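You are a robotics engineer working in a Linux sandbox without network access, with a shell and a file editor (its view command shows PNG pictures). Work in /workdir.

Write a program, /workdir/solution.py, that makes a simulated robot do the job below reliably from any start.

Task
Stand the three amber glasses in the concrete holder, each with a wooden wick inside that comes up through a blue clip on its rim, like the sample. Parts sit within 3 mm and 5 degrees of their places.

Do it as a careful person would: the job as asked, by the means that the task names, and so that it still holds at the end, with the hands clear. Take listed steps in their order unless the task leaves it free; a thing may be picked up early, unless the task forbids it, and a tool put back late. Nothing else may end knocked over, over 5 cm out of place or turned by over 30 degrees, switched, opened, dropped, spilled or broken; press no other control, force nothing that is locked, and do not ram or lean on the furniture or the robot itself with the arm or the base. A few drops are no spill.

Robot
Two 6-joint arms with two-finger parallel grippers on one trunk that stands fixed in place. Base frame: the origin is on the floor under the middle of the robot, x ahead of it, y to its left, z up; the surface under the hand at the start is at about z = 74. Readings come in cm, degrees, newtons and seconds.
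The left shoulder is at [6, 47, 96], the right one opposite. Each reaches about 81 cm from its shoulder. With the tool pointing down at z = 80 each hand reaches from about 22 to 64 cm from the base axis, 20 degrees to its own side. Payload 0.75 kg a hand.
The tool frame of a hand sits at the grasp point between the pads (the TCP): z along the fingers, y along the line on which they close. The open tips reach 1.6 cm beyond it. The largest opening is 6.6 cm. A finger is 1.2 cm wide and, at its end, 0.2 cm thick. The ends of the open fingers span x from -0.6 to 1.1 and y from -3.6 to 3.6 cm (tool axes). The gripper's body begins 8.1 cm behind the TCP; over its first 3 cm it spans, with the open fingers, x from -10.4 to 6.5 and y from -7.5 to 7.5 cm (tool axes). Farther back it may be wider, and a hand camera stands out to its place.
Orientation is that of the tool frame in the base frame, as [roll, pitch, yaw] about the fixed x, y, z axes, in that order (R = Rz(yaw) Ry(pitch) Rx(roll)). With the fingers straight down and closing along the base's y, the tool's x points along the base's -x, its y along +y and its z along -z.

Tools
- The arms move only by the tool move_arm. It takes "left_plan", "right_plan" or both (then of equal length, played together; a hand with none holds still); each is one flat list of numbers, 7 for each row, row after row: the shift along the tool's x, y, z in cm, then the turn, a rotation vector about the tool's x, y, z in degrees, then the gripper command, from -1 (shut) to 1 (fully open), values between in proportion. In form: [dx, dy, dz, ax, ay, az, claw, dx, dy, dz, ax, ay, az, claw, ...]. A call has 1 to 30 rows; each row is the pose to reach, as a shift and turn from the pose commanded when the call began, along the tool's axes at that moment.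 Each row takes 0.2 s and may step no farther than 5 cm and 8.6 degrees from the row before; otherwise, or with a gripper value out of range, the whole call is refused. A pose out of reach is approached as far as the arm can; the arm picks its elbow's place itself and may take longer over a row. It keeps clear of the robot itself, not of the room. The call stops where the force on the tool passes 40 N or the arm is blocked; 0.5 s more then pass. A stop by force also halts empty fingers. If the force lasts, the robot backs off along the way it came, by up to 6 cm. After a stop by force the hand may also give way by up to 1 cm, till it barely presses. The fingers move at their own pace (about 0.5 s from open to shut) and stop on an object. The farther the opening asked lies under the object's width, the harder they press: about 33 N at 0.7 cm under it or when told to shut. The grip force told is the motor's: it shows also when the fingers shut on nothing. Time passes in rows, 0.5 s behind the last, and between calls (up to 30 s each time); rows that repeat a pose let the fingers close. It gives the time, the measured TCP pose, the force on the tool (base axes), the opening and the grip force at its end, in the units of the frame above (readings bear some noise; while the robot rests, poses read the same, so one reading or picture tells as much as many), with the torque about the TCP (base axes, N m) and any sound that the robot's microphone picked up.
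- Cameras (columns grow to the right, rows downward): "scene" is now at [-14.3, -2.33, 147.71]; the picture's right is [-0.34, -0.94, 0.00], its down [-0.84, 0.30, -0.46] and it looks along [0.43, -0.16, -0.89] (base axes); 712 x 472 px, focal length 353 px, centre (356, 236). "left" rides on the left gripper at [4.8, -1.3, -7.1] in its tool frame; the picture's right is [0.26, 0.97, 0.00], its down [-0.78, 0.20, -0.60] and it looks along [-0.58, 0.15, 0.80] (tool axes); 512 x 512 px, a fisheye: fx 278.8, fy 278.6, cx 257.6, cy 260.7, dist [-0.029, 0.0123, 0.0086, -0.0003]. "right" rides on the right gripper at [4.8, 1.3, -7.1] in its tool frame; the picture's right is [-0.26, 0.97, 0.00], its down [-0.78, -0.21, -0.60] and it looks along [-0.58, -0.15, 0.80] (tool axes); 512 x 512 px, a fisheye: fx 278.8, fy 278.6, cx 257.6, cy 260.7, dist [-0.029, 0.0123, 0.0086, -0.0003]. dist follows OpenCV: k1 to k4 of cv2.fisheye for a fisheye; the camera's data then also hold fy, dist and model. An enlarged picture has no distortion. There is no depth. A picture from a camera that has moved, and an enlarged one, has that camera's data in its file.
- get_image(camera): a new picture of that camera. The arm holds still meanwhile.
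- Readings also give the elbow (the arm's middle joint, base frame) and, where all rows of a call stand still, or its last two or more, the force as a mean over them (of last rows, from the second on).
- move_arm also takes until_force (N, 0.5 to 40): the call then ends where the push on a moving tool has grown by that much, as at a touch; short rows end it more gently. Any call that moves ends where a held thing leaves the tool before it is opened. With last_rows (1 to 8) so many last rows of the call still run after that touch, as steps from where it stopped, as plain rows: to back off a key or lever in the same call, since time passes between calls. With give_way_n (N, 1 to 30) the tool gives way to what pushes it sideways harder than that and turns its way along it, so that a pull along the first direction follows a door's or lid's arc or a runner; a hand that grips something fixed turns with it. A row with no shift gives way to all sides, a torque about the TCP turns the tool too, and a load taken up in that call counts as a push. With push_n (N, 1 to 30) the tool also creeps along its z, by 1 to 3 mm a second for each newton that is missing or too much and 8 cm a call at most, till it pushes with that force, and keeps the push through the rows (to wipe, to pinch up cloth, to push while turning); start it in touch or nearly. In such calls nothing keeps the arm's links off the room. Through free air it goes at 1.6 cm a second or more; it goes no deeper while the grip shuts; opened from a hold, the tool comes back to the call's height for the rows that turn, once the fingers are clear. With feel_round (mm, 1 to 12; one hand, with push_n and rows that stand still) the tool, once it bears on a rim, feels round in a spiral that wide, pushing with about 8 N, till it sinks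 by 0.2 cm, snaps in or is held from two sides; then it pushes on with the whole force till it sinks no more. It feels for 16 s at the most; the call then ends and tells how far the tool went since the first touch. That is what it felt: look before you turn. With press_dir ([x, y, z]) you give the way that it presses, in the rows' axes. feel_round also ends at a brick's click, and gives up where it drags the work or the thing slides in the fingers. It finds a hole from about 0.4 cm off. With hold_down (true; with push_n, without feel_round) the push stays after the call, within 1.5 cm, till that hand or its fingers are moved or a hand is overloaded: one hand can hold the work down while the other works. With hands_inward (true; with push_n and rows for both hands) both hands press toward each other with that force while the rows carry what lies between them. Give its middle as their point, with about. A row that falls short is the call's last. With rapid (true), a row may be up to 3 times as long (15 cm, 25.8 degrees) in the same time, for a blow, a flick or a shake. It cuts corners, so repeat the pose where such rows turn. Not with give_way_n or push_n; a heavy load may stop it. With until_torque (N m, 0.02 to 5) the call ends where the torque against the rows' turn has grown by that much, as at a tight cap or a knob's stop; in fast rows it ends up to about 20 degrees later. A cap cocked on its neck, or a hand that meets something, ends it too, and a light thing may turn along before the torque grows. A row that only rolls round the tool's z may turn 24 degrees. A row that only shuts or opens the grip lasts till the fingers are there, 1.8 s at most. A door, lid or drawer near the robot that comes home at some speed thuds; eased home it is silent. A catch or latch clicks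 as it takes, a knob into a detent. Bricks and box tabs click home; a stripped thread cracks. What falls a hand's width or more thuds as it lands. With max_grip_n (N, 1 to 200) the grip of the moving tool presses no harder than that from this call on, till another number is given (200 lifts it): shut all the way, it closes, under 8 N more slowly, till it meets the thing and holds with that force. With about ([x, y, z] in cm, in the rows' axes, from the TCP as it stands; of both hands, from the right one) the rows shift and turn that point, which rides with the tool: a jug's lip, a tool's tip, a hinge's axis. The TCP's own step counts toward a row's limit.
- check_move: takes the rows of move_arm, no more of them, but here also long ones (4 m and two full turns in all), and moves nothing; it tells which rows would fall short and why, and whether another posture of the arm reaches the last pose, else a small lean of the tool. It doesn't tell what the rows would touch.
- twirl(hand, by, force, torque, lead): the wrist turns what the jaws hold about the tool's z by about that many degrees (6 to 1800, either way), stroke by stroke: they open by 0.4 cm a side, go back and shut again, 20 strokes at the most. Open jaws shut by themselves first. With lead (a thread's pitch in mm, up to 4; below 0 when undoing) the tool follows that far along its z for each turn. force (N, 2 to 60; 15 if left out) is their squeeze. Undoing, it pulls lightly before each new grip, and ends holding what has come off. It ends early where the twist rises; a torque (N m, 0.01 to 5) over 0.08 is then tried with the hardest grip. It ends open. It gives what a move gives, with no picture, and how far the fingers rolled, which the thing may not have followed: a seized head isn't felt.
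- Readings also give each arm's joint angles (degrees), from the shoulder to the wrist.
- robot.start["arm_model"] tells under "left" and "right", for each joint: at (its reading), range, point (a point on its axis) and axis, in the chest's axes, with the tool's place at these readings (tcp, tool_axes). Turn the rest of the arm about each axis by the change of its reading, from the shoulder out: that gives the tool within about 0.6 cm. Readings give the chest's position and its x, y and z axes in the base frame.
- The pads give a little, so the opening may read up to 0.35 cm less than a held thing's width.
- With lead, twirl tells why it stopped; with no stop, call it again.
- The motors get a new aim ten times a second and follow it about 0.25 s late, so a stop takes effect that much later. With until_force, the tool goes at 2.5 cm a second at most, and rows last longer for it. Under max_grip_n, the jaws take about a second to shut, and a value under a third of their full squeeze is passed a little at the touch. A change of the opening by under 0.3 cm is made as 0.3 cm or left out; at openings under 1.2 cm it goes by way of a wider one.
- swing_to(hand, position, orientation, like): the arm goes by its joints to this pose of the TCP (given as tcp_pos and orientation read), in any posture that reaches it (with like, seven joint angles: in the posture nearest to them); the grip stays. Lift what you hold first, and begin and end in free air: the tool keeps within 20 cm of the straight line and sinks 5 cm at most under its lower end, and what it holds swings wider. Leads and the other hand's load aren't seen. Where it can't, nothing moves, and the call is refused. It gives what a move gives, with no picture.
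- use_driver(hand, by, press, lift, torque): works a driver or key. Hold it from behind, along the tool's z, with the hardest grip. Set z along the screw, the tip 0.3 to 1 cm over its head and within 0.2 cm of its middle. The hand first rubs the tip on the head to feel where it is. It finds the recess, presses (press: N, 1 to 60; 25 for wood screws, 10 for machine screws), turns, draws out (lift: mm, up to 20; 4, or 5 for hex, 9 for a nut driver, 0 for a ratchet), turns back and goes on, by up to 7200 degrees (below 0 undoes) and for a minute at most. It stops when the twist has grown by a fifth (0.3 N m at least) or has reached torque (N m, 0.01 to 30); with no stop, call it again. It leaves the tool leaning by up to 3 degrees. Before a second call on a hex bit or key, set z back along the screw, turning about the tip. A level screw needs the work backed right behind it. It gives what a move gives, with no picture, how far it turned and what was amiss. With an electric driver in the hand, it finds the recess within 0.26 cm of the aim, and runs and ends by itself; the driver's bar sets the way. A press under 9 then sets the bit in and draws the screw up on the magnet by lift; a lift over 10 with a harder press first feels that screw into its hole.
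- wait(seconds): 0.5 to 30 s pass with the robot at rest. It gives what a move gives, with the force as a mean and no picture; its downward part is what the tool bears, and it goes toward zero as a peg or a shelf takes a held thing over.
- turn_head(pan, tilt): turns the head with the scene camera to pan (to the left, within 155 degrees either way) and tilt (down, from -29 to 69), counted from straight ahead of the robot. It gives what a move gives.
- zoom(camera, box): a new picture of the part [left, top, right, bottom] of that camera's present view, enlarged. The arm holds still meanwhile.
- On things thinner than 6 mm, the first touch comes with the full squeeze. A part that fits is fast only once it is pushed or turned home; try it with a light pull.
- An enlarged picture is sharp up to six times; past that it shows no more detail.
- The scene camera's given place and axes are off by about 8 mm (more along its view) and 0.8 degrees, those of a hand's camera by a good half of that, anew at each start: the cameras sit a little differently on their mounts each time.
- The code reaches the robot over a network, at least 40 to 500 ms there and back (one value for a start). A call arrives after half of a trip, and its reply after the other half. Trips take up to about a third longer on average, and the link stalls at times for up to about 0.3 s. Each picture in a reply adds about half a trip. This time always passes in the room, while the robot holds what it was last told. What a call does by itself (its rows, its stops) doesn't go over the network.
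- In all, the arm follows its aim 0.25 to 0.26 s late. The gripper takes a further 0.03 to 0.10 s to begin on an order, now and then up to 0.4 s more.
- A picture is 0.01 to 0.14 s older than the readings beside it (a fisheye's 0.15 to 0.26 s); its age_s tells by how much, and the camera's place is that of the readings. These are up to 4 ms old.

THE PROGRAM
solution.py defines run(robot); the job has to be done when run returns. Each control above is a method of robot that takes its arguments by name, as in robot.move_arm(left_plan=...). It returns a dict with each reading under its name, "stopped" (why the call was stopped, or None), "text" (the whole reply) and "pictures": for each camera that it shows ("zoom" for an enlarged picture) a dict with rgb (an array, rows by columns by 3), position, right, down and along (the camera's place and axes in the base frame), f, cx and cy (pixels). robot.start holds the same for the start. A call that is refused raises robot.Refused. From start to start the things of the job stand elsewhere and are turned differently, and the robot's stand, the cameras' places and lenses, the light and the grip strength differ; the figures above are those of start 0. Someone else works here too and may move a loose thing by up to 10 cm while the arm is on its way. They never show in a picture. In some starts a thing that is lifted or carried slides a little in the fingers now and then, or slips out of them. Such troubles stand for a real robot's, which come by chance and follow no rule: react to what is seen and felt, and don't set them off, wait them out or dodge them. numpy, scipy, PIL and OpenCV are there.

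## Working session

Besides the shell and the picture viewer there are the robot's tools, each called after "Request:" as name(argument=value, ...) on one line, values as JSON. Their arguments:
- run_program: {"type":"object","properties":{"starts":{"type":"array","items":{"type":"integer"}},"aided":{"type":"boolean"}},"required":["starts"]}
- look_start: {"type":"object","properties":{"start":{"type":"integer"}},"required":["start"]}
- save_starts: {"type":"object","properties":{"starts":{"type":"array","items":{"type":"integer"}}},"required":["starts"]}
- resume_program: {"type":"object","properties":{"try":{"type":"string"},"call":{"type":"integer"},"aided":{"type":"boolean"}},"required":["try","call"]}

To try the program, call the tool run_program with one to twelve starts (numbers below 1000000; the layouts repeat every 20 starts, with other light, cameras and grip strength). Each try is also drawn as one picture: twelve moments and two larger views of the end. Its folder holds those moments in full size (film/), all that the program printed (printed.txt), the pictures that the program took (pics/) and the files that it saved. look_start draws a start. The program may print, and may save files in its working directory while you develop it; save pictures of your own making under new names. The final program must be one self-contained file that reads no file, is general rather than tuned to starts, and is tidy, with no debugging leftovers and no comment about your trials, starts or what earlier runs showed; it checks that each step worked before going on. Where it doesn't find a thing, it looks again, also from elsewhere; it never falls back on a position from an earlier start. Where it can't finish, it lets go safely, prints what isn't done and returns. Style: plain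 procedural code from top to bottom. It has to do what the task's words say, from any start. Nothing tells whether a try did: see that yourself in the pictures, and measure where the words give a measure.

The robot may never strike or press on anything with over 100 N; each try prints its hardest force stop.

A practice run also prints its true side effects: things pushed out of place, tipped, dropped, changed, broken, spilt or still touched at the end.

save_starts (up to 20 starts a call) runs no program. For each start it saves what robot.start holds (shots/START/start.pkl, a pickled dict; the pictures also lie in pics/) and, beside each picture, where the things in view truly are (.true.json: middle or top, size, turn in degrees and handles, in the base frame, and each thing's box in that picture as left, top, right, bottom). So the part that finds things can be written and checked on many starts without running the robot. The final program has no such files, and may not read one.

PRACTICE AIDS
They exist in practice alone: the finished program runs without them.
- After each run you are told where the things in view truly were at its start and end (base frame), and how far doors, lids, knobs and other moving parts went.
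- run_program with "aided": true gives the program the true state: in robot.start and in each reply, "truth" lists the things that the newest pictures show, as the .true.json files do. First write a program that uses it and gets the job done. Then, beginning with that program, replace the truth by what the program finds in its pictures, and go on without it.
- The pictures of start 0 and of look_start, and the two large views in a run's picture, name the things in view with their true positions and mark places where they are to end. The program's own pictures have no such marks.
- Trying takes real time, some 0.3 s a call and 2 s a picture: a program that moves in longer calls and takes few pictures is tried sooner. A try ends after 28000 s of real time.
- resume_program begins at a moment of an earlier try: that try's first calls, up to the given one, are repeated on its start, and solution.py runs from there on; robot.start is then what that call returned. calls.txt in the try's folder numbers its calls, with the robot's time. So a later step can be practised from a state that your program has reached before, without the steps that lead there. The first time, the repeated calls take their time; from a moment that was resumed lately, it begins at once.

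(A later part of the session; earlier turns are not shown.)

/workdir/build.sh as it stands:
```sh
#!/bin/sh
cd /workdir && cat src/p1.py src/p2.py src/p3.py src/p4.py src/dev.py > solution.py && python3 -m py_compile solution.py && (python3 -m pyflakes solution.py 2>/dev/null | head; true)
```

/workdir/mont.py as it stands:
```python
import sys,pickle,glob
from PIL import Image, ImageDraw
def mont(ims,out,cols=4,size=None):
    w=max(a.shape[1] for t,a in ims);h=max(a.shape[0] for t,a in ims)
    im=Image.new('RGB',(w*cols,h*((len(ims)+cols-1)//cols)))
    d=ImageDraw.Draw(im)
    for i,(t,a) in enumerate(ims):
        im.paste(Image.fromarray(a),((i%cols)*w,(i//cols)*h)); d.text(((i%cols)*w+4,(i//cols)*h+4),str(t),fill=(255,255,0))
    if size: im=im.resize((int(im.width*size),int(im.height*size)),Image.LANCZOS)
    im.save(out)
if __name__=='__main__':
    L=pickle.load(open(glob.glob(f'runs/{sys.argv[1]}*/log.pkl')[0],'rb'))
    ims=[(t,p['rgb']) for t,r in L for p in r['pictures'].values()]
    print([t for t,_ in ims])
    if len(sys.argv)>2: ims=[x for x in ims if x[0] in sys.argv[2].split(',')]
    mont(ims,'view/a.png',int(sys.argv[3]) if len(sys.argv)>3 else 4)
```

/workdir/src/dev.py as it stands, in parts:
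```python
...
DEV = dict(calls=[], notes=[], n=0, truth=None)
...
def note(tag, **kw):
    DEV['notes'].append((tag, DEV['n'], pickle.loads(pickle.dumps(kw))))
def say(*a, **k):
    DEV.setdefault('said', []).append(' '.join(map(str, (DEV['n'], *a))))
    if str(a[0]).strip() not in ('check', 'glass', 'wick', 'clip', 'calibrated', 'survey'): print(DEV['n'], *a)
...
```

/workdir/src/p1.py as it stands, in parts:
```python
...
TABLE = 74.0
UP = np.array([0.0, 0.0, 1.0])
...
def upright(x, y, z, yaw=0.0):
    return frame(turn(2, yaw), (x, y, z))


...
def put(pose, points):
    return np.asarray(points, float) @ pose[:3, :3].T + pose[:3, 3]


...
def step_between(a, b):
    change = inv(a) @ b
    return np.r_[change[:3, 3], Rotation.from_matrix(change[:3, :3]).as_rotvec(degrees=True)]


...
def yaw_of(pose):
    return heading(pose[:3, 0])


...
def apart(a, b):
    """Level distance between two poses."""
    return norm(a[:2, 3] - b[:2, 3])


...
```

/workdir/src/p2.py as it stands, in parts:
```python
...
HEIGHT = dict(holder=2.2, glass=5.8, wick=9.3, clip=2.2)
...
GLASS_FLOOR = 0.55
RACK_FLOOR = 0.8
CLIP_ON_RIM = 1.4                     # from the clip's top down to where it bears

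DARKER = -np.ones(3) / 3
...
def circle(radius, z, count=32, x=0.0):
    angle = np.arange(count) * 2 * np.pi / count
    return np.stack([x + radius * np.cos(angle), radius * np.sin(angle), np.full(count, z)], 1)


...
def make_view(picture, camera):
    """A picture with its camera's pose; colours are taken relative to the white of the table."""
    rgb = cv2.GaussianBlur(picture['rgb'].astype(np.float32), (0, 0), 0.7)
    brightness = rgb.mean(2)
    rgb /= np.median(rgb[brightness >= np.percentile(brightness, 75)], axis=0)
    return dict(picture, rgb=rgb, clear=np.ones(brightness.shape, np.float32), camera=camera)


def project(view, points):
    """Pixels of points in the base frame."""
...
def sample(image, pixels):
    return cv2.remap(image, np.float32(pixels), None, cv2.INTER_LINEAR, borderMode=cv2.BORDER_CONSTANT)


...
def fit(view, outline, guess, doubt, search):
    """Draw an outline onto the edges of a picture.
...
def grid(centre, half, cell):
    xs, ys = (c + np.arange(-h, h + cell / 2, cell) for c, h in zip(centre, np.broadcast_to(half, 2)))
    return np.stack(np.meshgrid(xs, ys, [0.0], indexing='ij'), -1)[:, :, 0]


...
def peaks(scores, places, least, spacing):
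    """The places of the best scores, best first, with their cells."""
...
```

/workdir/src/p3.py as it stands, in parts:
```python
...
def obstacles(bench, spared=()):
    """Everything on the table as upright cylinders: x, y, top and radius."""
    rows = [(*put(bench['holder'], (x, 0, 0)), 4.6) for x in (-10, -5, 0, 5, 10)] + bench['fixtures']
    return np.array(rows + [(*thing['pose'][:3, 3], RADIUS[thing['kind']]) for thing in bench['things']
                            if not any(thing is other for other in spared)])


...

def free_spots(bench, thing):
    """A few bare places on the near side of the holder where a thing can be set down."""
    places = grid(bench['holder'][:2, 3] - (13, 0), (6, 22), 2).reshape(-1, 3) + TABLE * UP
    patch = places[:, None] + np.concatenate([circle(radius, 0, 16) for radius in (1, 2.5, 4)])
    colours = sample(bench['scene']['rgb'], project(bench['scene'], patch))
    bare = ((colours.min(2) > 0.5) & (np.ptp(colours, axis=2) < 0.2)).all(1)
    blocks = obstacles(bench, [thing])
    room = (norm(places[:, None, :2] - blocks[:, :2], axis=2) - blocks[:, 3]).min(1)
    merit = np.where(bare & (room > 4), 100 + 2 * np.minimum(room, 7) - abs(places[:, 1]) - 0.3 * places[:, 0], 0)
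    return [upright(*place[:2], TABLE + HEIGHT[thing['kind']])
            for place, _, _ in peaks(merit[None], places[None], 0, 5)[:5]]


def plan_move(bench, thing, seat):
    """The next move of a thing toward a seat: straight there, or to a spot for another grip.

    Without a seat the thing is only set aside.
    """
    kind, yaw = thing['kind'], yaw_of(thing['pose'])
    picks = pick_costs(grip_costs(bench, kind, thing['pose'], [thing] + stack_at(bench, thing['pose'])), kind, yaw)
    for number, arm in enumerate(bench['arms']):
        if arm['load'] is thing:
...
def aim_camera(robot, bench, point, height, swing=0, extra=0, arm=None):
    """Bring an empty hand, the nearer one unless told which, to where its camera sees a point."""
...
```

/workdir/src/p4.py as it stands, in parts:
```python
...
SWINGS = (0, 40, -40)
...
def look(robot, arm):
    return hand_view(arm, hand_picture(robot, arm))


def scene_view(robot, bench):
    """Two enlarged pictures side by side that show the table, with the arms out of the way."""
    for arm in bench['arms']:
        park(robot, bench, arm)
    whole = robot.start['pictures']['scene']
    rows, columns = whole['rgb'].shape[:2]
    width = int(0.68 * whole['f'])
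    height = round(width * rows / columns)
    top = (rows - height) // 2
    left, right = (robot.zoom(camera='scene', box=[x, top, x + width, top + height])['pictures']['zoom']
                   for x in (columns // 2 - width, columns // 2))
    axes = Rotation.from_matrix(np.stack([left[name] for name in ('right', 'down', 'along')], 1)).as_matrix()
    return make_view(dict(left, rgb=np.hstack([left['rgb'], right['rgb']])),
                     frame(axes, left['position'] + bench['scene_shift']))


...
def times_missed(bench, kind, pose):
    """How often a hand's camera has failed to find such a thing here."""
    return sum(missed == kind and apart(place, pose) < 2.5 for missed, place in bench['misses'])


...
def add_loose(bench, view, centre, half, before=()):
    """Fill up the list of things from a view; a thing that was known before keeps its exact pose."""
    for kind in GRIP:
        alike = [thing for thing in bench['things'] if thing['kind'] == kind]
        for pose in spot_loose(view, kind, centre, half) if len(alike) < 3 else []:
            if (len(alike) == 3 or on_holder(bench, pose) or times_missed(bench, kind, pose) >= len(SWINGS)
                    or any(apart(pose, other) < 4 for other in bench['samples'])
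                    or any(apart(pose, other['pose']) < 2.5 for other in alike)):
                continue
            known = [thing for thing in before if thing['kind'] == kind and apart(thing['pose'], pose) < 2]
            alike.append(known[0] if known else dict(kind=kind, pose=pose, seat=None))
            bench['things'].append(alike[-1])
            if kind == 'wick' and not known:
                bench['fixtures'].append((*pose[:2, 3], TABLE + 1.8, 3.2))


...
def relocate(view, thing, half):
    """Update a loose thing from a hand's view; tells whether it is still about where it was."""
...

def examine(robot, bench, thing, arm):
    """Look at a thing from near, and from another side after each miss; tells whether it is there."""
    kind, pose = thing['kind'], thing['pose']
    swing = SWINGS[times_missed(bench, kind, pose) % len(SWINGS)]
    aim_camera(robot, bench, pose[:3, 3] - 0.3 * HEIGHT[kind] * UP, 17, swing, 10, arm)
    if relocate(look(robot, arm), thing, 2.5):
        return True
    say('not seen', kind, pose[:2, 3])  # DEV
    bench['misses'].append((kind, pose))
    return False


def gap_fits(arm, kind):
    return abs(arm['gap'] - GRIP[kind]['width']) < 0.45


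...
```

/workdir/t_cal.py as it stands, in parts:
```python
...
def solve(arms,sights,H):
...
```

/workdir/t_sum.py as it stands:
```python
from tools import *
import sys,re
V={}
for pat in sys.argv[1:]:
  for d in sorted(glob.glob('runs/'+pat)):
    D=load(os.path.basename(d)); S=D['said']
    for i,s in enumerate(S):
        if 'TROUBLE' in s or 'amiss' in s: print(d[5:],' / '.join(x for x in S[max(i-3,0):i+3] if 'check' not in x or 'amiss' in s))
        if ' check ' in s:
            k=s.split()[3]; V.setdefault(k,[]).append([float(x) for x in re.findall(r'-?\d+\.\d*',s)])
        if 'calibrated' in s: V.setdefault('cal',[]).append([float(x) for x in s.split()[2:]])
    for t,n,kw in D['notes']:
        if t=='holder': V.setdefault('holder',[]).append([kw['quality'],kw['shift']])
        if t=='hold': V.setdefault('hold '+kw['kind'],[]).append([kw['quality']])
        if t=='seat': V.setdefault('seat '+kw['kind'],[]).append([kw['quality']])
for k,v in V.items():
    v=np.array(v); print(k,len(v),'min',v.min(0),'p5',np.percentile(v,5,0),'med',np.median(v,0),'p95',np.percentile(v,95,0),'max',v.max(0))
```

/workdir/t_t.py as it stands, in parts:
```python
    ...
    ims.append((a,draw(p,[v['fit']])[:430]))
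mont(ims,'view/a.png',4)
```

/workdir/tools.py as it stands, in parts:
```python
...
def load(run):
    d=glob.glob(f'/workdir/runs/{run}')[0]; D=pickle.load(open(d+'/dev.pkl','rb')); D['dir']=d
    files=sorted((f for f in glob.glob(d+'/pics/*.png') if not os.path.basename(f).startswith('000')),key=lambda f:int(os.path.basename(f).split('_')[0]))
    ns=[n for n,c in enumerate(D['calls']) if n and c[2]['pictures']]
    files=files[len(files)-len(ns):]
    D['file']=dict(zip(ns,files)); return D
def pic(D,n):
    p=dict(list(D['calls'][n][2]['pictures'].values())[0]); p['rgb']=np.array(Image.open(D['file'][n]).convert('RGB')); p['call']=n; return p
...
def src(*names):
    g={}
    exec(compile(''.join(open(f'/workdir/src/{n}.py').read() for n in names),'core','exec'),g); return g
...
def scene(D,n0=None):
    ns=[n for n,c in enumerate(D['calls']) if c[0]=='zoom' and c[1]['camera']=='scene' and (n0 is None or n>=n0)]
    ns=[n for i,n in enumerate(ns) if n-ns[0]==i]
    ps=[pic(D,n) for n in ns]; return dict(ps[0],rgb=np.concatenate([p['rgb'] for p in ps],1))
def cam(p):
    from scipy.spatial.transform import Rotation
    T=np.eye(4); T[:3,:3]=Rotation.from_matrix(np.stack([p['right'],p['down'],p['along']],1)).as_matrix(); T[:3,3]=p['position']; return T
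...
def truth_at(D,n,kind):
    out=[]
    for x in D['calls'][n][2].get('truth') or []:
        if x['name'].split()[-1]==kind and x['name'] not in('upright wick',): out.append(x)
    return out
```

```bash
cd /workdir && python3 - <<'E'
def sub(path,a,b):
    s=open(path).read(); assert s.count(a)==1,(path,a,s.count(a)); open(path,'w').write(s.replace(a,b))
s=open('src/p4.py').read()
a=s.index('def examine'); b=s.index('def gap_fits')
s=s[:a]+'''def cross_sights(sights):
    """Two views from different sides tell where a wick is, and so whether it is on the table, in the rack or on it."""
    normals = np.array([np.cross(UP, pose[:3, 3] - view['camera'][:3, 3])[:2] for view, pose in sights])
    place = np.linalg.solve(normals, [normal @ pose[:2, 3] for normal, (_, pose) in zip(normals, sights)])
    options = []
    for floor in (0, RACK_FLOOR, RACK_TOP):
        for _, seen in sights:
            guess = upright(*place, TABLE + floor + HEIGHT['wick'], yaw_of(seen))
            fits = [fit(view, wick_outline, guess, (0.06, 0.06, 0.06, 0.3, 0.3, 5), 0.15) for view, _ in sights]
            options.append((fits[0][1] + fits[1][1], guess))
    note('cross', options=options, sights=[(view['call'], pose) for view, pose in sights])  # DEV
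    return max(options, key=lambda option: option[0])[1]


def examine(robot, bench, thing, arm):
    """Look at a thing from near, and from other sides after each miss; tells whether it is there."""
    kind, pose, sights = thing['kind'], thing['pose'], []
    swing = SWINGS[times_missed(bench, kind, pose) % len(SWINGS)]
    for side in (30, -30) if kind == 'wick' else (0,):
        view = look(robot, aim_camera(robot, bench, pose[:3, 3] - 0.3 * HEIGHT[kind] * UP, 17, swing + side, 10, arm))
        if relocate(view, thing, 2.5):
            sights.append((view, thing['pose']))
    if len(sights) == 2 and apart(sights[0][1], sights[1][1]) < 2.2:
        thing['pose'] = cross_sights(sights)
    if not sights:
        say('not seen', kind, pose[:2, 3])  # DEV
        bench['misses'].append((kind, pose))
    return bool(sights)


'''+s[b:]
open('src/p4.py','w').write(s)
sub('src/p2.py',"RACK_FLOOR = 0.8\n","RACK_FLOOR = 0.8\nRACK_TOP = 1.8\n")
sub('src/p4.py',"TABLE + 1.8, 3.2))","TABLE + RACK_TOP, 3.2))")
s=open('src/p3.py').read()
a=s.index('def free_spots'); b=s.index('def plan_move')
s=s[:a]+'''def free_spots(bench, thing):
    """Bare places on the near side of the holder for setting a thing down: some in the middle, some close by."""
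    places = grid((bench['holder'][0, 3] - 13, 0), (6, 38), 2).reshape(-1, 3) + TABLE * UP
    patch = places[:, None] + np.concatenate([circle(radius, 0, 16) for radius in (1, 2.5, 4)])
    colours = sample(bench['scene']['rgb'], project(bench['scene'], patch))
    bare = ((colours.min(2) > 0.5) & (np.ptp(colours, axis=2) < 0.2)).all(1)
    blocks = obstacles(bench, [thing])
    room = (norm(places[:, None, :2] - blocks[:, :2], axis=2) - blocks[:, 3]).min(1)
    spots = []
    for y, count in ((0, 5), (thing['pose'][1, 3], 2)):
        merit = (bare & (room > 4)) * (150 + 2 * np.minimum(room, 7) - abs(places[:, 1] - y) - 0.3 * places[:, 0])
        spots += [place for place, _, _ in peaks(merit[None], places[None], 0, 5)[:count]]
    return [upright(*place[:2], TABLE + HEIGHT[thing['kind']]) for place in np.unique(spots, axis=0)]


'''+s[b:]
open('src/p3.py','w').write(s)
E
./build.sh; python3 - <<'E'
from tools import *
g=src('p1','p2','p3','p4'); g['note']=lambda *a,**k:0; globals().update(g)
ims=[]
for run in ['017_start8','017_start10','017_start17']:
    D=load(run); n,B=[(n,k['bench']) for t,n,k in D['notes'] if t=='survey'][0]; p=scene(D,n-1)
    C=cam(p); C[:3,3]+=B['scene_shift']; B['scene']=v=make_view(p,C); a=p['rgb'].copy()
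    for th in B['things']:
        for s in free_spots(B,th):
            for u in project(v,put(s,circle(3.1,74-s[2,3],60))): cv2.circle(a,tuple(np.int32(u)),1,(255,0,0),-1)
        print(th['kind'],round(plan_move(B,th,None)['cost'],1),end=' ')
    print(); ims.append((run,cv2.resize(a,None,fx=.45,fy=.45,interpolation=cv2.INTER_AREA)))
mont(ims,'view/a.png',3)
E
```

```text
glass 8.4 glass inf glass inf wick 5.8 wick 5.3 wick 5.6 clip 5.0 clip 5.0 clip 5.2 
glass 5.0 glass 5.0 glass 5.0 wick 5.7 wick 5.3 wick 5.8 clip 5.0 clip 5.1 clip 5.0 
glass 5.0 glass 5.0 glass 5.0 wick 6.1 wick 6.4 wick 5.8 clip 5.3 clip 5.0 clip 5.0 
```

View /workdir/view/a.png

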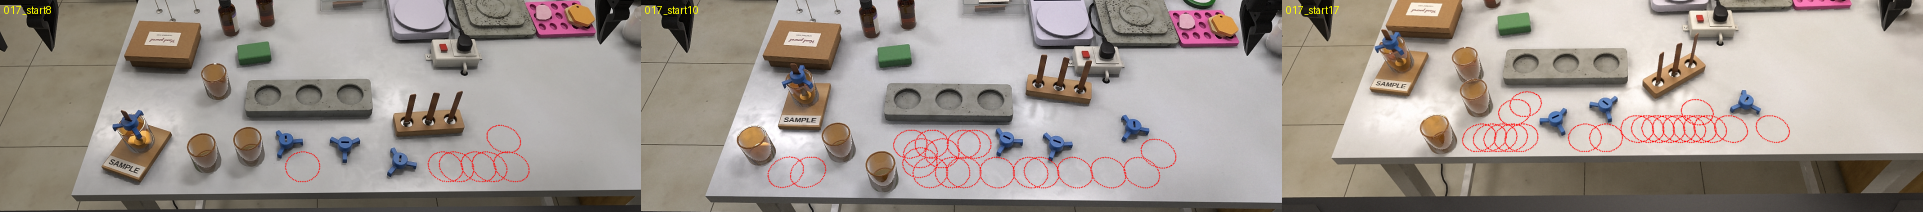

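Request:
run_program(starts=[107,116,118,119,101,102,103,105,112,113], aided=true)

```text
start 107: the program ran to its end; ended at 772 s after 298 calls; force stops 0; side effects: none; picture: runs/019_start107/film.png
truly, at the start (base frame, cm): amber glass middle [40.6, 22.4, 76.9], turned 141.0 degrees; wooden wick middle [42.5, -14.4, 79.4], turned -95.0 degrees; blue centring clip middle [30.0, 19.2, 75.1], turned 35.0 degrees; amber glass middle [35.1, 5.4, 76.9], turned 36.0 degrees; wooden wick middle [41.5, -18.5, 79.4], turned -115.0 degrees; blue centring clip middle [35.0, -4.3, 75.1], turned 48.0 degrees; amber glass middle [29.7, 31.9, 76.9], turned 144.0 degrees; wooden wick middle [40.6, -22.6, 79.4], turned -88.0 degrees; blue centring clip middle [37.1, -33.2, 75.1], turned -134.0 degrees; wick rack middle [41.5, -18.5, 74.9], turned -103.0 degrees; grey concrete holder middle [45.5, 3.0, 75.1], turned -90.0 degrees; desk socket switch middle [57.3, -25.5, 77.0], turned to 12.0 degrees (shut -12.0, open 12.0); warming table plug middle [57.6, -29.7, 78.0], turned 90.0 degrees; kitchen scale middle [71.0, -21.7, 75.7], turned 92.0 degrees; green felt pad middle [58.0, 15.0, 75.1]; brown clothes peg jaw middle [74.0, -5.3, 75.2], turned to -0.0 degrees (shut 0.0, open 12.0)
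truly, at the end (base frame, cm): amber glass middle [45.5, 3.1, 78.1], turned 130.0 degrees; wooden wick middle [45.6, 3.1, 80.4], turned -130.0 degrees; blue centring clip middle [45.1, 3.4, 81.3], turned 51.0 degrees; amber glass middle [45.5, -5.1, 78.1], turned -1.0 degrees; wooden wick middle [45.4, -5.0, 80.5], turned -130.0 degrees; blue centring clip middle [45.7, 11.7, 81.3], turned -40.0 degrees; amber glass middle [45.4, 11.2, 78.1], turned 114.0 degrees; wooden wick middle [45.5, 11.2, 80.4], turned -40.0 degrees; blue centring clip middle [46.0, -5.5, 81.3], turned -130.0 degrees; glued sample middle [41.0, 37.6, 79.5], turned -92.0 degrees; warming table plug middle [57.6, -29.7, 78.0], turned 90.0 degrees; wick rack middle [41.4, -18.5, 74.9], turned -103.0 degrees; gift box lid middle [60.0, 34.5, 77.1], turned 86.0 degrees; desk socket switch middle [57.3, -25.5, 77.0], turned to 12.0 degrees (shut -12.0, open 12.0); brown gift box middle [60.0, 34.5, 75.7], turned 86.0 degrees; black bottle cap middle [66.0, 21.0, 83.2], turned 74.0 degrees
truly, parts that move: desk socket switch turns from -12 (shut) to 12 (open) degrees: 12 at the start, 12 to 12 on the way, 12 at the end; brown clothes peg jaw turns from 0 (shut) to 12 (open) degrees: -0 at the start, -0 to -0 on the way, -0 at the end
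61 TROUBLE
calls 298 cpu 36

start 116: the program ran to its end; ended at 752 s after 289 calls; force stops 0; side effects: none; picture: runs/019_start116/film.png
truly, at the start (base frame, cm): amber glass middle [43.5, 26.1, 76.9], turned -11.0 degrees; wooden wick middle [47.3, -18.9, 79.4], turned -90.0 degrees; blue centring clip middle [35.4, -15.3, 75.1], turned -18.0 degrees; amber glass middle [33.2, 11.9, 76.9], turned -138.0 degrees; wooden wick middle [46.7, -23.1, 79.4], turned -110.0 degrees; blue centring clip middle [36.2, -0.8, 75.1], turned 134.0 degrees; amber glass middle [31.2, 31.6, 76.9], turned -178.0 degrees; wooden wick middle [46.1, -27.2, 79.4], turned -83.0 degrees; blue centring clip middle [37.2, -24.9, 75.1], turned -179.0 degrees; wick rack middle [46.7, -23.1, 74.9], turned -98.0 degrees; grey concrete holder middle [45.5, 3.0, 75.1], turned -90.0 degrees; desk socket switch middle [57.3, -25.5, 77.0], turned to 12.0 degrees (shut -12.0, open 12.0); warming table plug middle [57.6, -29.7, 78.0], turned 90.0 degrees; green felt pad middle [58.0, 15.0, 75.1]; glued sample middle [45.2, 36.3, 79.5], turned -96.0 degrees; black bottle cap middle [66.0, 21.0, 83.2], turned 74.0 degrees
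truly, at the end (base frame, cm): amber glass middle [45.4, 11.3, 78.1], turned -11.0 degrees; wooden wick middle [45.5, 3.1, 80.5], turned -131.0 degrees; blue centring clip middle [45.8, 11.6, 81.3], turned -40.0 degrees; amber glass middle [45.4, -5.2, 78.1], turned -158.0 degrees; wooden wick middle [45.4, -5.3, 80.5], turned -131.0 degrees; blue centring clip middle [44.9, 3.6, 81.3], turned 48.0 degrees; amber glass middle [45.5, 3.1, 78.1], turned 161.0 degrees; wooden wick middle [45.5, 11.3, 80.5], turned -40.0 degrees; blue centring clip middle [45.9, -5.6, 81.3], turned -130.0 degrees; glued sample middle [45.2, 36.3, 79.5], turned -96.0 degrees; wick rack middle [46.5, -23.2, 74.9], turned -97.0 degrees; warming table plug middle [57.6, -29.7, 78.0], turned 90.0 degrees; gift box lid middle [60.0, 34.5, 77.1], turned 86.0 degrees; desk socket switch middle [57.3, -25.5, 77.0], turned to 12.0 degrees (shut -12.0, open 12.0); brown gift box middle [60.0, 34.5, 75.7], turned 86.0 degrees; black bottle cap middle [66.0, 21.0, 83.2], turned 74.0 degrees
truly, parts that move: desk socket switch turns from -12 (shut) to 12 (open) degrees: 12 at the start, 12 to 12 on the way, 12 at the end; brown clothes peg jaw turns from 0 (shut) to 12 (open) degrees: -0 at the start, -0 to -0 on the way, -0 at the end
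calls 289 cpu 32

start 118: the program ran to its end; ended at 495 s after 179 calls; force stops 0; side effects: none; picture: runs/019_start118/film.png
truly, at the start (base frame, cm): amber glass middle [55.9, 22.4, 76.9], turned 64.0 degrees; wooden wick middle [46.2, -15.3, 79.4], turned -68.0 degrees; blue centring clip middle [40.3, 11.8, 75.1], turned 18.0 degrees; amber glass middle [36.6, 28.0, 76.9], turned 4.0 degrees; wooden wick middle [47.2, -19.4, 79.4], turned -88.0 degrees; blue centring clip middle [38.0, -14.4, 75.1], turned 144.0 degrees; amber glass middle [39.5, -1.1, 76.9], turned 125.0 degrees; wooden wick middle [48.2, -23.5, 79.4], turned -61.0 degrees; blue centring clip middle [47.8, -37.4, 75.1], turned 2.0 degrees; wick rack middle [47.2, -19.4, 74.9], turned -76.0 degrees; desk socket switch middle [62.3, -25.5, 77.0], turned to 12.0 degrees (shut -12.0, open 12.0); warming table plug middle [62.6, -29.7, 78.0], turned 90.0 degrees; grey concrete holder middle [50.5, 3.0, 75.1], turned -90.0 degrees
truly, at the end (base frame, cm): amber glass middle [50.4, 3.0, 78.1], turned 90.0 degrees; wooden wick middle [46.2, -15.3, 79.4], turned -68.0 degrees; blue centring clip middle [40.3, 11.8, 75.1], turned 18.0 degrees; amber glass middle [46.9, 26.3, 76.5], turned -47.0 degrees; wooden wick middle [47.2, -19.4, 79.4], turned -88.0 degrees; blue centring clip middle [38.0, -14.4, 75.1], turned 144.0 degrees; amber glass middle [50.5, -5.2, 78.1], turned 114.0 degrees; wooden wick middle [48.2, -23.5, 79.4], turned -61.0 degrees; blue centring clip middle [47.8, -37.4, 75.1], turned 2.0 degrees; glued sample middle [45.0, 37.8, 79.5], turned -84.0 degrees; wick rack middle [47.2, -19.4, 74.9], turned -76.0 degrees; warming table plug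 middle [62.6, -29.7, 78.0], turned 90.0 degrees; gift box lid middle [65.0, 34.5, 77.1], turned 86.0 degrees; desk socket switch middle [62.3, -25.5, 77.0], turned to 12.0 degrees (shut -12.0, open 12.0); brown gift box middle [65.0, 34.5, 75.7], turned 86.0 degrees
truly, parts that move: desk socket switch turns from -12 (shut) to 12 (open) degrees: 12 at the start, 12 to 12 on the way, 12 at the end; brown clothes peg jaw turns from 0 (shut) to 12 (open) degrees: -0 at the start, -0 to -0 on the way, -0 at the end
The left arm was stopped: stopped in row 8 (left hand): the held thing left the tool; the commanded pose is now the measured one
45 TROUBLE
45 lost glass [54.69 20.23 84.02]
The left arm was stopped: stopped in row 15 (left hand): the held thing left the tool; the commanded pose is now the measured one
108 TROUBLE
108 lost glass [46.14 15.7  83.85]
120 not seen glass [45.94 26.2 ]
120 TROUBLE
130 not seen glass [45.94 26.2 ]
130 TROUBLE
140 not seen glass [45.94 26.2 ]
140 TROUBLE
150 not seen glass [39.24 33.5 ]
150 TROUBLE
160 not seen glass [39.24 33.5 ]
160 TROUBLE
170 not seen glass [39.24 33.5 ]
170 TROUBLE
Not done: the wick of pocket 1
Not done: the clip of pocket 1
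Not done: the wick of pocket 2
Not done: the clip of pocket 2
Not done: the glass of pocket 3
Not done: the wick of pocket 3
Not done: the clip of pocket 3
calls 179 cpu 51

start 119: the program ran to its end; ended at 848 s after 332 calls; force stops 0; side effects: none; picture: runs/019_start119/film.png
truly, at the start (base frame, cm): amber glass middle [45.8, 25.8, 76.9], turned -88.0 degrees; wooden wick middle [37.6, -10.3, 79.4], turned -47.0 degrees; blue centring clip middle [33.1, 26.8, 75.1], turned 30.0 degrees; amber glass middle [33.2, 12.7, 76.9], turned -99.0 degrees; wooden wick middle [40.0, -13.7, 79.4], turned -67.0 degrees; blue centring clip middle [36.5, -29.6, 75.1], turned -5.0 degrees; amber glass middle [32.1, 35.8, 76.9], turned 61.0 degrees; wooden wick middle [42.4, -17.2, 79.4], turned -40.0 degrees; blue centring clip middle [28.9, -18.8, 75.1], turned 54.0 degrees; grey concrete holder middle [45.5, 8.0, 75.1], turned -90.0 degrees; wick rack middle [40.0, -13.7, 74.9], turned -55.0 degrees; glued sample middle [45.4, 42.4, 79.5], turned -88.0 degrees; green felt pad middle [58.0, 20.0, 75.1]; black bottle cap middle [66.0, 26.0, 83.2], turned 74.0 degrees; gift box lid middle [60.0, 39.5, 77.1], turned 86.0 degrees; lavender oil bottle middle [66.0, 26.0, 78.8], turned 74.0 degrees
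truly, at the end (base frame, cm): amber glass middle [45.4, 16.2, 78.1], turned -78.0 degrees; wooden wick middle [45.4, 8.0, 80.4], turned -39.0 degrees; blue centring clip middle [45.8, 8.4, 81.3], turned -40.0 degrees; amber glass middle [45.4, -0.1, 78.1], turned -100.0 degrees; wooden wick middle [45.4, -0.1, 80.4], turned -129.0 degrees; blue centring clip middle [44.9, 0.2, 81.3], turned 52.0 degrees; amber glass middle [45.4, 8.0, 78.1], turned 31.0 degrees; wooden wick middle [45.4, 16.2, 80.4], turned 141.0 degrees; blue centring clip middle [45.1, 15.7, 81.3], turned 141.0 degrees; glued sample middle [45.4, 42.4, 79.5], turned -88.0 degrees; gift box lid middle [60.0, 39.5, 77.1], turned 86.0 degrees; warming table plug middle [57.6, -24.7, 78.0], turned 90.0 degrees; brown gift box middle [60.0, 39.5, 75.7], turned 86.0 degrees; wick rack middle [39.6, -14.0, 74.9], turned -56.0 degrees; desk socket switch middle [57.3, -20.5, 77.0], turned to 12.0 degrees (shut -12.0, open 12.0); black bottle cap middle [66.0, 26.0, 83.2], turned 74.0 degrees
truly, parts that move: desk socket switch turns from -12 (shut) to 12 (open) degrees: 12 at the start, 12 to 12 on the way, 12 at the end; brown clothes peg jaw turns from 0 (shut) to 12 (open) degrees: -0 at the start, -0 to -0 on the way, -0 at the end
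calls 332 cpu 33

start 101: the program ran to its end; ended at 868 s after 375 calls; force stops 0; side effects: none; picture: runs/019_start101/film.png
truly, at the start (base frame, cm): amber glass middle [41.8, 36.2, 76.9], turned 145.0 degrees; wooden wick middle [46.6, -4.3, 79.4], turned -78.0 degrees; blue centring clip middle [32.4, -17.7, 75.1], turned 33.0 degrees; amber glass middle [31.3, 17.1, 76.9], turned -38.0 degrees; wooden wick middle [46.9, -8.5, 79.4], turned -98.0 degrees; blue centring clip middle [33.8, -0.7, 75.1], turned -153.0 degrees; amber glass middle [32.6, 38.4, 76.9], turned -42.0 degrees; wooden wick middle [47.2, -12.7, 79.4], turned -71.0 degrees; blue centring clip middle [47.4, -26.2, 75.1], turned -159.0 degrees; grey concrete holder middle [45.5, 13.0, 75.1], turned -90.0 degrees; green felt pad middle [58.0, 25.0, 75.1]; black bottle cap middle [66.0, 31.0, 83.2], turned 74.0 degrees; glued sample middle [46.1, 46.0, 79.5], turned -90.0 degrees; black bottle cap middle [69.0, 23.0, 83.2], turned 105.0 degrees; wick rack middle [46.9, -8.5, 74.9], turned -86.0 degrees; lavender oil bottle middle [66.0, 31.0, 78.8], turned 74.0 degrees
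truly, at the end (base frame, cm): amber glass middle [45.5, 21.2, 78.1], turned 70.0 degrees; wooden wick middle [45.6, 4.8, 80.4], turned -49.0 degrees; blue centring clip middle [45.2, 12.5, 81.3], turned 139.0 degrees; amber glass middle [45.5, 4.8, 78.1], turned -38.0 degrees; wooden wick middle [45.5, 12.9, 80.4], turned -41.0 degrees; blue centring clip middle [46.0, 5.2, 81.3], turned -48.0 degrees; amber glass middle [45.5, 12.9, 78.1], turned -81.0 degrees; wooden wick middle [45.6, 21.2, 80.4], turned -30.0 degrees; blue centring clip middle [45.8, 21.6, 81.3], turned -29.0 degrees; glued sample middle [46.1, 46.0, 79.5], turned -90.0 degrees; gift box lid middle [60.0, 44.5, 77.1], turned 86.0 degrees; brown gift box middle [60.0, 44.5, 75.7], turned 86.0 degrees; black bottle cap middle [66.0, 31.0, 83.2], turned 74.0 degrees; green felt pad middle [58.0, 25.0, 75.1]; warming table plug middle [57.6, -19.7, 78.0], turned 90.0 degrees; grey concrete holder middle [45.5, 13.0, 75.1], turned -90.0 degrees
truly, parts that move: desk socket switch turns from -12 (shut) to 12 (open) degrees: 12 at the start, 12 to 12 on the way, 12 at the end; scale power key slides from 0 (shut) to 2 (open) mm: -0 at the start, -0 to -0 on the way, -0 at the end; brown clothes peg jaw turns from 0 (shut) to 12 (open) degrees: -0 at the start, -0 to -0 on the way, -0 at the end
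calls 375 cpu 38

start 102: the program ran to its end; ended at 826 s after 357 calls; force stops 0; side effects: none; picture: runs/019_start102/film.png
truly, at the start (base frame, cm): amber glass middle [52.3, 20.5, 76.9], turned -91.0 degrees; wooden wick middle [53.9, -22.5, 79.4], turned -88.0 degrees; blue centring clip middle [36.8, -6.2, 75.1], turned 14.0 degrees; amber glass middle [36.6, 10.3, 76.9], turned -64.0 degrees; wooden wick middle [53.5, -26.6, 79.4], turned -108.0 degrees; blue centring clip middle [45.0, -21.8, 75.1], turned 25.0 degrees; amber glass middle [35.2, 28.0, 76.9], turned 105.0 degrees; wooden wick middle [53.0, -30.8, 79.4], turned -81.0 degrees; blue centring clip middle [45.5, -31.8, 75.1], turned -105.0 degrees; wick rack middle [53.5, -26.6, 74.9], turned -96.0 degrees; grey concrete holder middle [50.5, -2.0, 75.1], turned -90.0 degrees; desk socket switch middle [62.3, -30.5, 77.0], turned to 12.0 degrees (shut -12.0, open 12.0); warming table plug middle [62.6, -34.7, 78.0], turned 90.0 degrees; glued sample middle [48.2, 31.5, 79.5], turned -77.0 degrees
truly, at the end (base frame, cm): amber glass middle [50.6, -10.2, 78.1], turned -141.0 degrees; wooden wick middle [50.6, -10.2, 80.4], turned -141.0 degrees; blue centring clip middle [50.9, 6.7, 81.3], turned -40.0 degrees; amber glass middle [50.5, -2.0, 78.1], turned -75.0 degrees; wooden wick middle [50.4, 6.2, 80.4], turned -40.0 degrees; blue centring clip middle [50.3, -1.5, 81.3], turned 49.0 degrees; amber glass middle [50.5, 6.3, 78.1], turned 96.0 degrees; wooden wick middle [50.6, -2.0, 80.4], turned -130.0 degrees; blue centring clip middle [51.0, -10.7, 81.3], turned -142.0 degrees; glued sample middle [48.2, 31.5, 79.5], turned -77.0 degrees; wick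 rack middle [53.3, -26.7, 74.9], turned -96.0 degrees; warming table plug middle [62.6, -34.7, 78.0], turned 90.0 degrees; desk socket switch middle [62.3, -30.5, 77.0], turned to 12.0 degrees (shut -12.0, open 12.0); gift box lid middle [65.0, 29.5, 77.1], turned 86.0 degrees; brown gift box middle [65.0, 29.5, 75.7], turned 86.0 degrees
truly, parts that move: desk socket switch turns from -12 (shut) to 12 (open) degrees: 12 at the start, 12 to 12 on the way, 12 at the end; brown clothes peg jaw turns from 0 (shut) to 12 (open) degrees: -0 at the start, -0 to -0 on the way, -0 at the end; scale tare key slides from 0 (shut) to 2 (open) mm: -0 at the start, -0 to -0 on the way, -0 at the end; scale power key slides from 0 (shut) to 2 (open) mm: -0 at the start, -0 to -0 on the way, -0 at the end
calls 357 cpu 34

start 103: the program ran to its end; ended at 809 s after 342 calls; force stops 0; side effects: none; picture: runs/019_start103/film.png
truly, at the start (base frame, cm): amber glass middle [52.2, 38.1, 76.9], turned -1.0 degrees; wooden wick middle [45.0, -7.9, 79.4], turned -80.0 degrees; blue centring clip middle [35.2, 6.2, 75.1], turned 21.0 degrees; amber glass middle [42.8, 35.1, 76.9], turned -147.0 degrees; wooden wick middle [45.2, -12.1, 79.4], turned -100.0 degrees; blue centring clip middle [37.4, -23.0, 75.1], turned 69.0 degrees; amber glass middle [34.6, 35.7, 76.9], turned -168.0 degrees; wooden wick middle [45.3, -16.3, 79.4], turned -73.0 degrees; blue centring clip middle [34.8, -2.1, 75.1], turned -104.0 degrees; wick rack middle [45.2, -12.1, 74.9], turned -88.0 degrees; grey concrete holder middle [50.5, 13.0, 75.1], turned -90.0 degrees; glued sample middle [43.4, 48.5, 79.5], turned -97.0 degrees; desk socket switch middle [62.3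, -15.5, 77.0], turned to 12.0 degrees (shut -12.0, open 12.0); warming table plug middle [62.6, -19.7, 78.0], turned 90.0 degrees; green felt pad middle [63.0, 25.0, 75.1]; black bottle cap middle [71.0, 31.0, 83.2], turned 74.0 degrees
truly, at the end (base frame, cm): amber glass middle [50.6, 4.9, 78.1], turned -71.0 degrees; wooden wick middle [50.6, 4.8, 80.4], turned -41.0 degrees; blue centring clip middle [50.3, 4.4, 81.3], turned 139.0 degrees; amber glass middle [50.5, 13.0, 78.1], turned 123.0 degrees; wooden wick middle [50.6, 13.0, 80.4], turned -41.0 degrees; blue centring clip middle [50.1, 20.9, 81.3], turned 151.0 degrees; amber glass middle [50.5, 21.3, 78.1], turned 162.0 degrees; wooden wick middle [50.4, 21.3, 80.4], turned -29.0 degrees; blue centring clip middle [50.9, 13.5, 81.3], turned -41.0 degrees; glued sample middle [43.4, 48.5, 79.5], turned -97.0 degrees; gift box lid middle [65.0, 44.5, 77.1], turned 86.0 degrees; brown gift box middle [65.0, 44.5, 75.7], turned 86.0 degrees; wick rack middle [44.9, -12.3, 74.9], turned -88.0 degrees; black bottle cap middle [71.0, 31.0, 83.2], turned 74.0 degrees; green felt pad middle [63.0, 25.0, 75.1]; grey concrete holder middle [50.5, 13.0, 75.1], turned -90.0 degrees
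truly, parts that move: desk socket switch turns from -12 (shut) to 12 (open) degrees: 12 at the start, 12 to 12 on the way, 12 at the end; brown clothes peg jaw turns from 0 (shut) to 12 (open) degrees: -0 at the start, -0 to -0 on the way, -0 at the end; scale tare key slides from 0 (shut) to 2 (open) mm: -0 at the start, -0 to -0 on the way, -0 at the end
80 not seen glass [38.75 32.7 ]
80 TROUBLE
calls 342 cpu 39

start 105: the program ran to its end; ended at 694 s after 291 calls; force stops 0; side effects: none; picture: runs/019_start105/film.png
truly, at the start (base frame, cm): amber glass middle [30.2, 37.5, 76.9], turned -33.0 degrees; wooden wick middle [48.3, -10.7, 79.4], turned -96.0 degrees; blue centring clip middle [29.2, 18.8, 75.1], turned 76.0 degrees; amber glass middle [41.5, 25.5, 76.9], turned 78.0 degrees; wooden wick middle [47.2, -14.8, 79.4], turned -116.0 degrees; blue centring clip middle [35.6, -17.7, 75.1], turned 143.0 degrees; amber glass middle [28.9, 27.1, 76.9], turned -112.0 degrees; wooden wick middle [46.2, -18.9, 79.4], turned -89.0 degrees; blue centring clip middle [36.8, 0.3, 75.1], turned -175.0 degrees; glued sample middle [43.3, 38.7, 79.5], turned -117.0 degrees; gift box lid middle [60.0, 39.5, 77.1], turned 86.0 degrees; grey concrete holder middle [45.5, 8.0, 75.1], turned -90.0 degrees; black bottle cap middle [66.0, 26.0, 83.2], turned 74.0 degrees; green felt pad middle [58.0, 20.0, 75.1]; brown gift box middle [60.0, 39.5, 75.7], turned 86.0 degrees; wick rack middle [47.2, -14.8, 74.9], turned -104.0 degrees
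truly, at the end (base frame, cm): amber glass middle [45.6, 8.0, 78.1], turned -63.0 degrees; wooden wick middle [45.5, 16.2, 80.4], turned -38.0 degrees; blue centring clip middle [45.2, 8.4, 81.3], turned 50.0 degrees; amber glass middle [45.5, 16.1, 78.1], turned 79.0 degrees; wooden wick middle [45.4, -0.2, 80.4], turned -134.0 degrees; blue centring clip middle [45.9, -0.5, 81.3], turned -130.0 degrees; amber glass middle [45.4, -0.2, 78.1], turned -81.0 degrees; wooden wick middle [45.5, 7.9, 80.4], turned -129.0 degrees; blue centring clip middle [45.2, 15.7, 81.3], turned 142.0 degrees; glued sample middle [43.3, 38.7, 79.5], turned -117.0 degrees; gift box lid middle [60.0, 39.5, 77.1], turned 86.0 degrees; brown gift box middle [60.0, 39.5, 75.7], turned 86.0 degrees; warming table plug middle [57.6, -24.7, 78.0], turned 90.0 degrees; black bottle cap middle [66.0, 26.0, 83.2], turned 74.0 degrees; desk socket switch middle [57.3, -20.5, 77.0], turned to 12.0 degrees (shut -12.0, open 12.0); wick rack middle [46.9, -14.9, 74.9], turned -104.0 degrees
truly, parts that move: desk socket switch turns from -12 (shut) to 12 (open) degrees: 12 at the start, 12 to 12 on the way, 12 at the end; scale tare key slides from 0 (shut) to 2 (open) mm: -0 at the start, -0 to -0 on the way, -0 at the end; brown clothes peg jaw turns from 0 (shut) to 12 (open) degrees: -0 at the start, -0 to -0 on the way, -0 at the end
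calls 291 cpu 31

start 112: the program ran to its end; ended at 826 s after 356 calls; force stops 0; side effects: none; picture: runs/019_start112/film.png
truly, at the start (base frame, cm): amber glass middle [53.8, 30.2, 76.9], turned -90.0 degrees; wooden wick middle [50.8, -7.7, 79.4], turned -64.0 degrees; blue centring clip middle [46.8, 3.2, 75.1], turned 102.0 degrees; amber glass middle [44.4, 24.3, 76.9], turned -32.0 degrees; wooden wick middle [52.1, -11.7, 79.4], turned -84.0 degrees; blue centring clip middle [41.4, -5.7, 75.1], turned 174.0 degrees; amber glass middle [42.7, 44.1, 76.9], turned 122.0 degrees; wooden wick middle [53.4, -15.7, 79.4], turned -57.0 degrees; blue centring clip middle [48.8, -26.1, 75.1], turned -107.0 degrees; wick rack middle [52.1, -11.7, 74.9], turned -72.0 degrees; grey concrete holder middle [55.5, 13.0, 75.1], turned -90.0 degrees; glued sample middle [54.2, 41.5, 79.5], turned -87.0 degrees; desk socket switch middle [67.3, -15.5, 77.0], turned to 12.0 degrees (shut -12.0, open 12.0); warming table plug middle [67.6, -19.7, 78.0], turned 90.0 degrees; green felt pad middle [68.0, 25.0, 75.1]
truly, at the end (base frame, cm): amber glass middle [55.5, 21.2, 78.1], turned -91.0 degrees; wooden wick middle [55.5, 21.2, 80.4], turned -30.0 degrees; blue centring clip middle [55.1, 4.5, 81.3], turned 141.0 degrees; amber glass middle [55.4, 4.8, 78.1], turned -13.0 degrees; wooden wick middle [55.5, 4.9, 80.4], turned -38.0 degrees; blue centring clip middle [55.3, 12.5, 81.3], turned 152.0 degrees; amber glass middle [55.5, 13.0, 78.1], turned 93.0 degrees; wooden wick middle [55.6, 13.0, 80.4], turned 150.0 degrees; blue centring clip middle [55.9, 21.8, 81.3], turned -30.0 degrees; glued sample middle [54.2, 41.5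, 79.5], turned -87.0 degrees; wick rack middle [51.8, -11.8, 74.9], turned -71.0 degrees; gift box lid middle [70.0, 44.5, 77.1], turned 86.0 degrees
truly, parts that move: desk socket switch turns from -12 (shut) to 12 (open) degrees: 12 at the start, 12 to 12 on the way, 12 at the end; brown clothes peg jaw turns from 0 (shut) to 12 (open) degrees: -0 at the start, -0 to -0 on the way, -0 at the end
calls 356 cpu 41

start 113: the program ran to its end; ended at 901 s after 390 calls; force stops 0; side effects: none; picture: runs/019_start113/film.png
truly, at the start (base frame, cm): amber glass middle [53.7, 27.4, 76.9], turned -112.0 degrees; wooden wick middle [56.2, -14.3, 79.4], turned -82.0 degrees; blue centring clip middle [42.7, -25.4, 75.1], turned 80.0 degrees; amber glass middle [46.8, 6.2, 76.9], turned 162.0 degrees; wooden wick middle [56.2, -18.5, 79.4], turned -102.0 degrees; blue centring clip middle [44.6, -3.7, 75.1], turned -93.0 degrees; amber glass middle [38.3, 17.2, 76.9], turned -60.0 degrees; wooden wick middle [56.2, -22.7, 79.4], turned -75.0 degrees; blue centring clip middle [55.6, -31.8, 75.1], turned 40.0 degrees; grey concrete holder middle [55.5, 3.0, 75.1], turned -90.0 degrees; wick rack middle [56.2, -18.5, 74.9], turned -90.0 degrees; glued sample middle [51.2, 37.1, 79.5], turned -97.0 degrees; warming table plug middle [67.6, -29.7, 78.0], turned 90.0 degrees; desk socket switch middle [67.3, -25.5, 77.0], turned to 12.0 degrees (shut -12.0, open 12.0)
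truly, at the end (base frame, cm): amber glass middle [55.5, 11.2, 78.1], turned 158.0 degrees; wooden wick middle [55.5, 11.2, 80.4], turned -41.0 degrees; blue centring clip middle [55.0, 10.8, 81.3], turned 140.0 degrees; amber glass middle [55.5, 3.1, 78.1], turned 132.0 degrees; wooden wick middle [55.5, -5.2, 80.4], turned -140.0 degrees; blue centring clip middle [56.0, 3.6, 81.3], turned -39.0 degrees; amber glass middle [55.6, -5.1, 78.1], turned -59.0 degrees; wooden wick middle [55.6, 3.0, 80.4], turned -39.0 degrees; blue centring clip middle [55.1, -4.7, 81.3], turned 41.0 degrees; glued sample middle [51.2, 37.1, 79.5], turned -97.0 degrees; wick rack middle [55.8, -18.7, 74.9], turned -90.0 degrees; warming table plug middle [67.6, -29.7, 78.0], turned 90.0 degrees; gift box lid middle [70.0, 34.5, 77.1], turned 86.0 degrees
truly, parts that move: desk socket switch turns from -12 (shut) to 12 (open) degrees: 12 at the start, 12 to 12 on the way, 12 at the end; scale power key slides from 0 (shut) to 2 (open) mm: -0 at the start, -0 to -0 on the way, -0 at the end; brown clothes peg jaw turns from 0 (shut) to 12 (open) degrees: -0 at the start, -0 to -0 on the way, -0 at the end; scale tare key slides from 0 (shut) to 2 (open) mm: -0 at the start, -0 to -0 on the way, -0 at the end
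37 TROUBLE
calls 390 cpu 44
```

```bash
cd /workdir && python3 t_sum.py '019*' | cut -c1-230 | grep -v start118; python3 - <<'E'
from tools import *
g=src('p1','p2','p3'); globals().update(g)
for d in sorted(glob.glob('runs/01[679]_*')):
    D=load(os.path.basename(d)); out=[]; prev=None
    for t,n,kw in D['notes']:
        if t=='at grip': prev=None
        if t=='hold' and kw['quality']>.3:
            s=step_between(kw['guess'],kw['pose'])
            if prev and (norm(s[:3])>.3 or norm(s[3:5])>3.5): out.append(f"{n} {kw['kind']} {s.round(1)}")
            prev=1
    if out: print(d[5:],*out)
D=load('019_start118'); ns=[n for n,c in enumerate(D['calls']) if c[0]=='get_image' and 108<n<145]; print(ns)
p=scene(D,108); ims=[('scene',p['rgb'][100:450,100:700])]+[(str(n),pic(D,n)['rgb'][:400]) for n in (120,130)]
mont(ims,'view/a.png',3); print(truth_at(D,120,'glass'))
E
```

```text
019_start103 56 glass [42. 35.] left 5 1 / 80 not seen glass [38.75 32.7 ] / 80 TROUBLE / 83 survey 1 3 3 sample 1
019_start107 34 glass [41. 22.] left 15 1 / 58 glass [36.  5.] right 15 0 / 61 TROUBLE / 65 survey 2 3 3 sample 1
019_start113 28 calibrated 10 10 26 / 34 glass [46.  6.] right 30 0 / 37 TROUBLE / 41 survey 3 3 3 sample 1 / 43 glass [46. 13.] left 0 None
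cal 10 min [ 9.  9. 13.] p5 [ 9.    9.   14.35] med [10. 10. 19.] p95 [10.   10.   24.65] max [10. 10. 26.]
rim 128 min [ 0.64  0.1  -0.29] p5 [ 0.71  0.24 -0.2 ] med [ 0.86  1.1  -0.06] p95 [0.96 2.5  0.11] max [0.97 5.6  0.28]
wick 27 min [ 0.62 -0.04 -0.14] p5 [ 0.65 -0.03 -0.12] med [ 0.73  0.1  -0.03] p95 [0.77 0.19 0.07] max [0.81 0.23 0.14]
clip 54 min [ 0.77  0.68  0.1  -0.1  -0.15  1.17] p5 [ 0.86  0.74  0.2  -0.08 -0.11  1.31] med [0.93 0.91 0.6  0.07 0.   1.41] p95 [0.95 0.98 0.93 0.17 0.12 1.49] max [0.96 0.99 1.9  0.29 0.14 1.55]
holder 21 min [0.66 0.  ] p5 [0.67 0.  ] med [0.79 0.02] p95 [0.88 0.18] max [0.88 0.21]
hold glass 68 min [0.6] p5 [0.67] med [0.84] p95 [0.89] max [0.91]
seat glass 29 min [0.6] p5 [0.62] med [0.79] p95 [0.87] max [0.88]
hold wick 82 min [0.7] p5 [0.81] med [0.92] p95 [0.97] max [0.98]
seat wick 27 min [0.57] p5 [0.59] med [0.81] p95 [0.96] max [0.97]
hold clip 66 min [0.75] p5 [0.85] med [0.93] p95 [0.98] max [0.98]
seat clip 27 min [0.62] p5 [0.67] med [0.83] p95 [0.95] max [0.95]
016_start1 70 glass [-0.   0.  -0.6 -0.  -0.2 -0. ] 112 glass [-0.1  0.  -0.7  0.2 -2.5  0. ]
016_start12 192 clip [ 0.2  0.   0.1 -3.4 17.2 -5.8] 290 clip [ 0.1 -0.1  0.  12.1 17.   5.5] 307 clip [ 0.1 -0.   0.   2.7  5.3  0.7]
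016_start13 348 clip [ 0.1  0.   0.1 -0.2  7.4  2.6] 354 clip [ 0.1 -0.   0.   2.   6.5  2.2]
016_start3 163 clip [ 0.1  0.   0.  -1.6  3.9  0.6] 169 clip [ 0.4  0.2 -0.  -9.  20.4  0.9]
016_start5 324 clip [ 0.  -0.   0.1  3.5  4.6  1.8]
017_start15 143 clip [ 0.  -0.  -0.5 -0.  -0.1  3.1]
017_start8 144 clip [-0.   0.  -0.5 -0.9 -0.2  4. ]
019_start101 96 glass [-0.   0.  -0.6  0.2 -1.4  0. ] 356 clip [ 0.   0.  -0.5  0.3  0.2  1.4]
019_start116 190 clip [-0.   0.  -0.4 -2.5 -0.5  0.6]
[114, 118, 120, 125, 128, 130, 135, 138, 140]
[{'name': 'amber glass', 'centre': [50.4, 3.0, 78.1], 'size': [5.0, 5.0, 5.8], 'yaw': 90.0, 'tilt': 0, 'foot_top_z': [75.2, 81.0]}, {'name': 'amber glass', 'centre': [46.9, 26.3, 76.5], 'size': [5.0, 5.0, 5.8], 'yaw': -47.0, 'tilt': 90, 'foot_top_z': [73.8, 79.3]}, {'name': 'amber glass', 'centre': [50.5, -5.2, 78.1], 'size': [5.0, 5.0, 5.8], 'yaw': 114.0, 'tilt': 0, 'foot_top_z': [75.2, 81.0]}]
```

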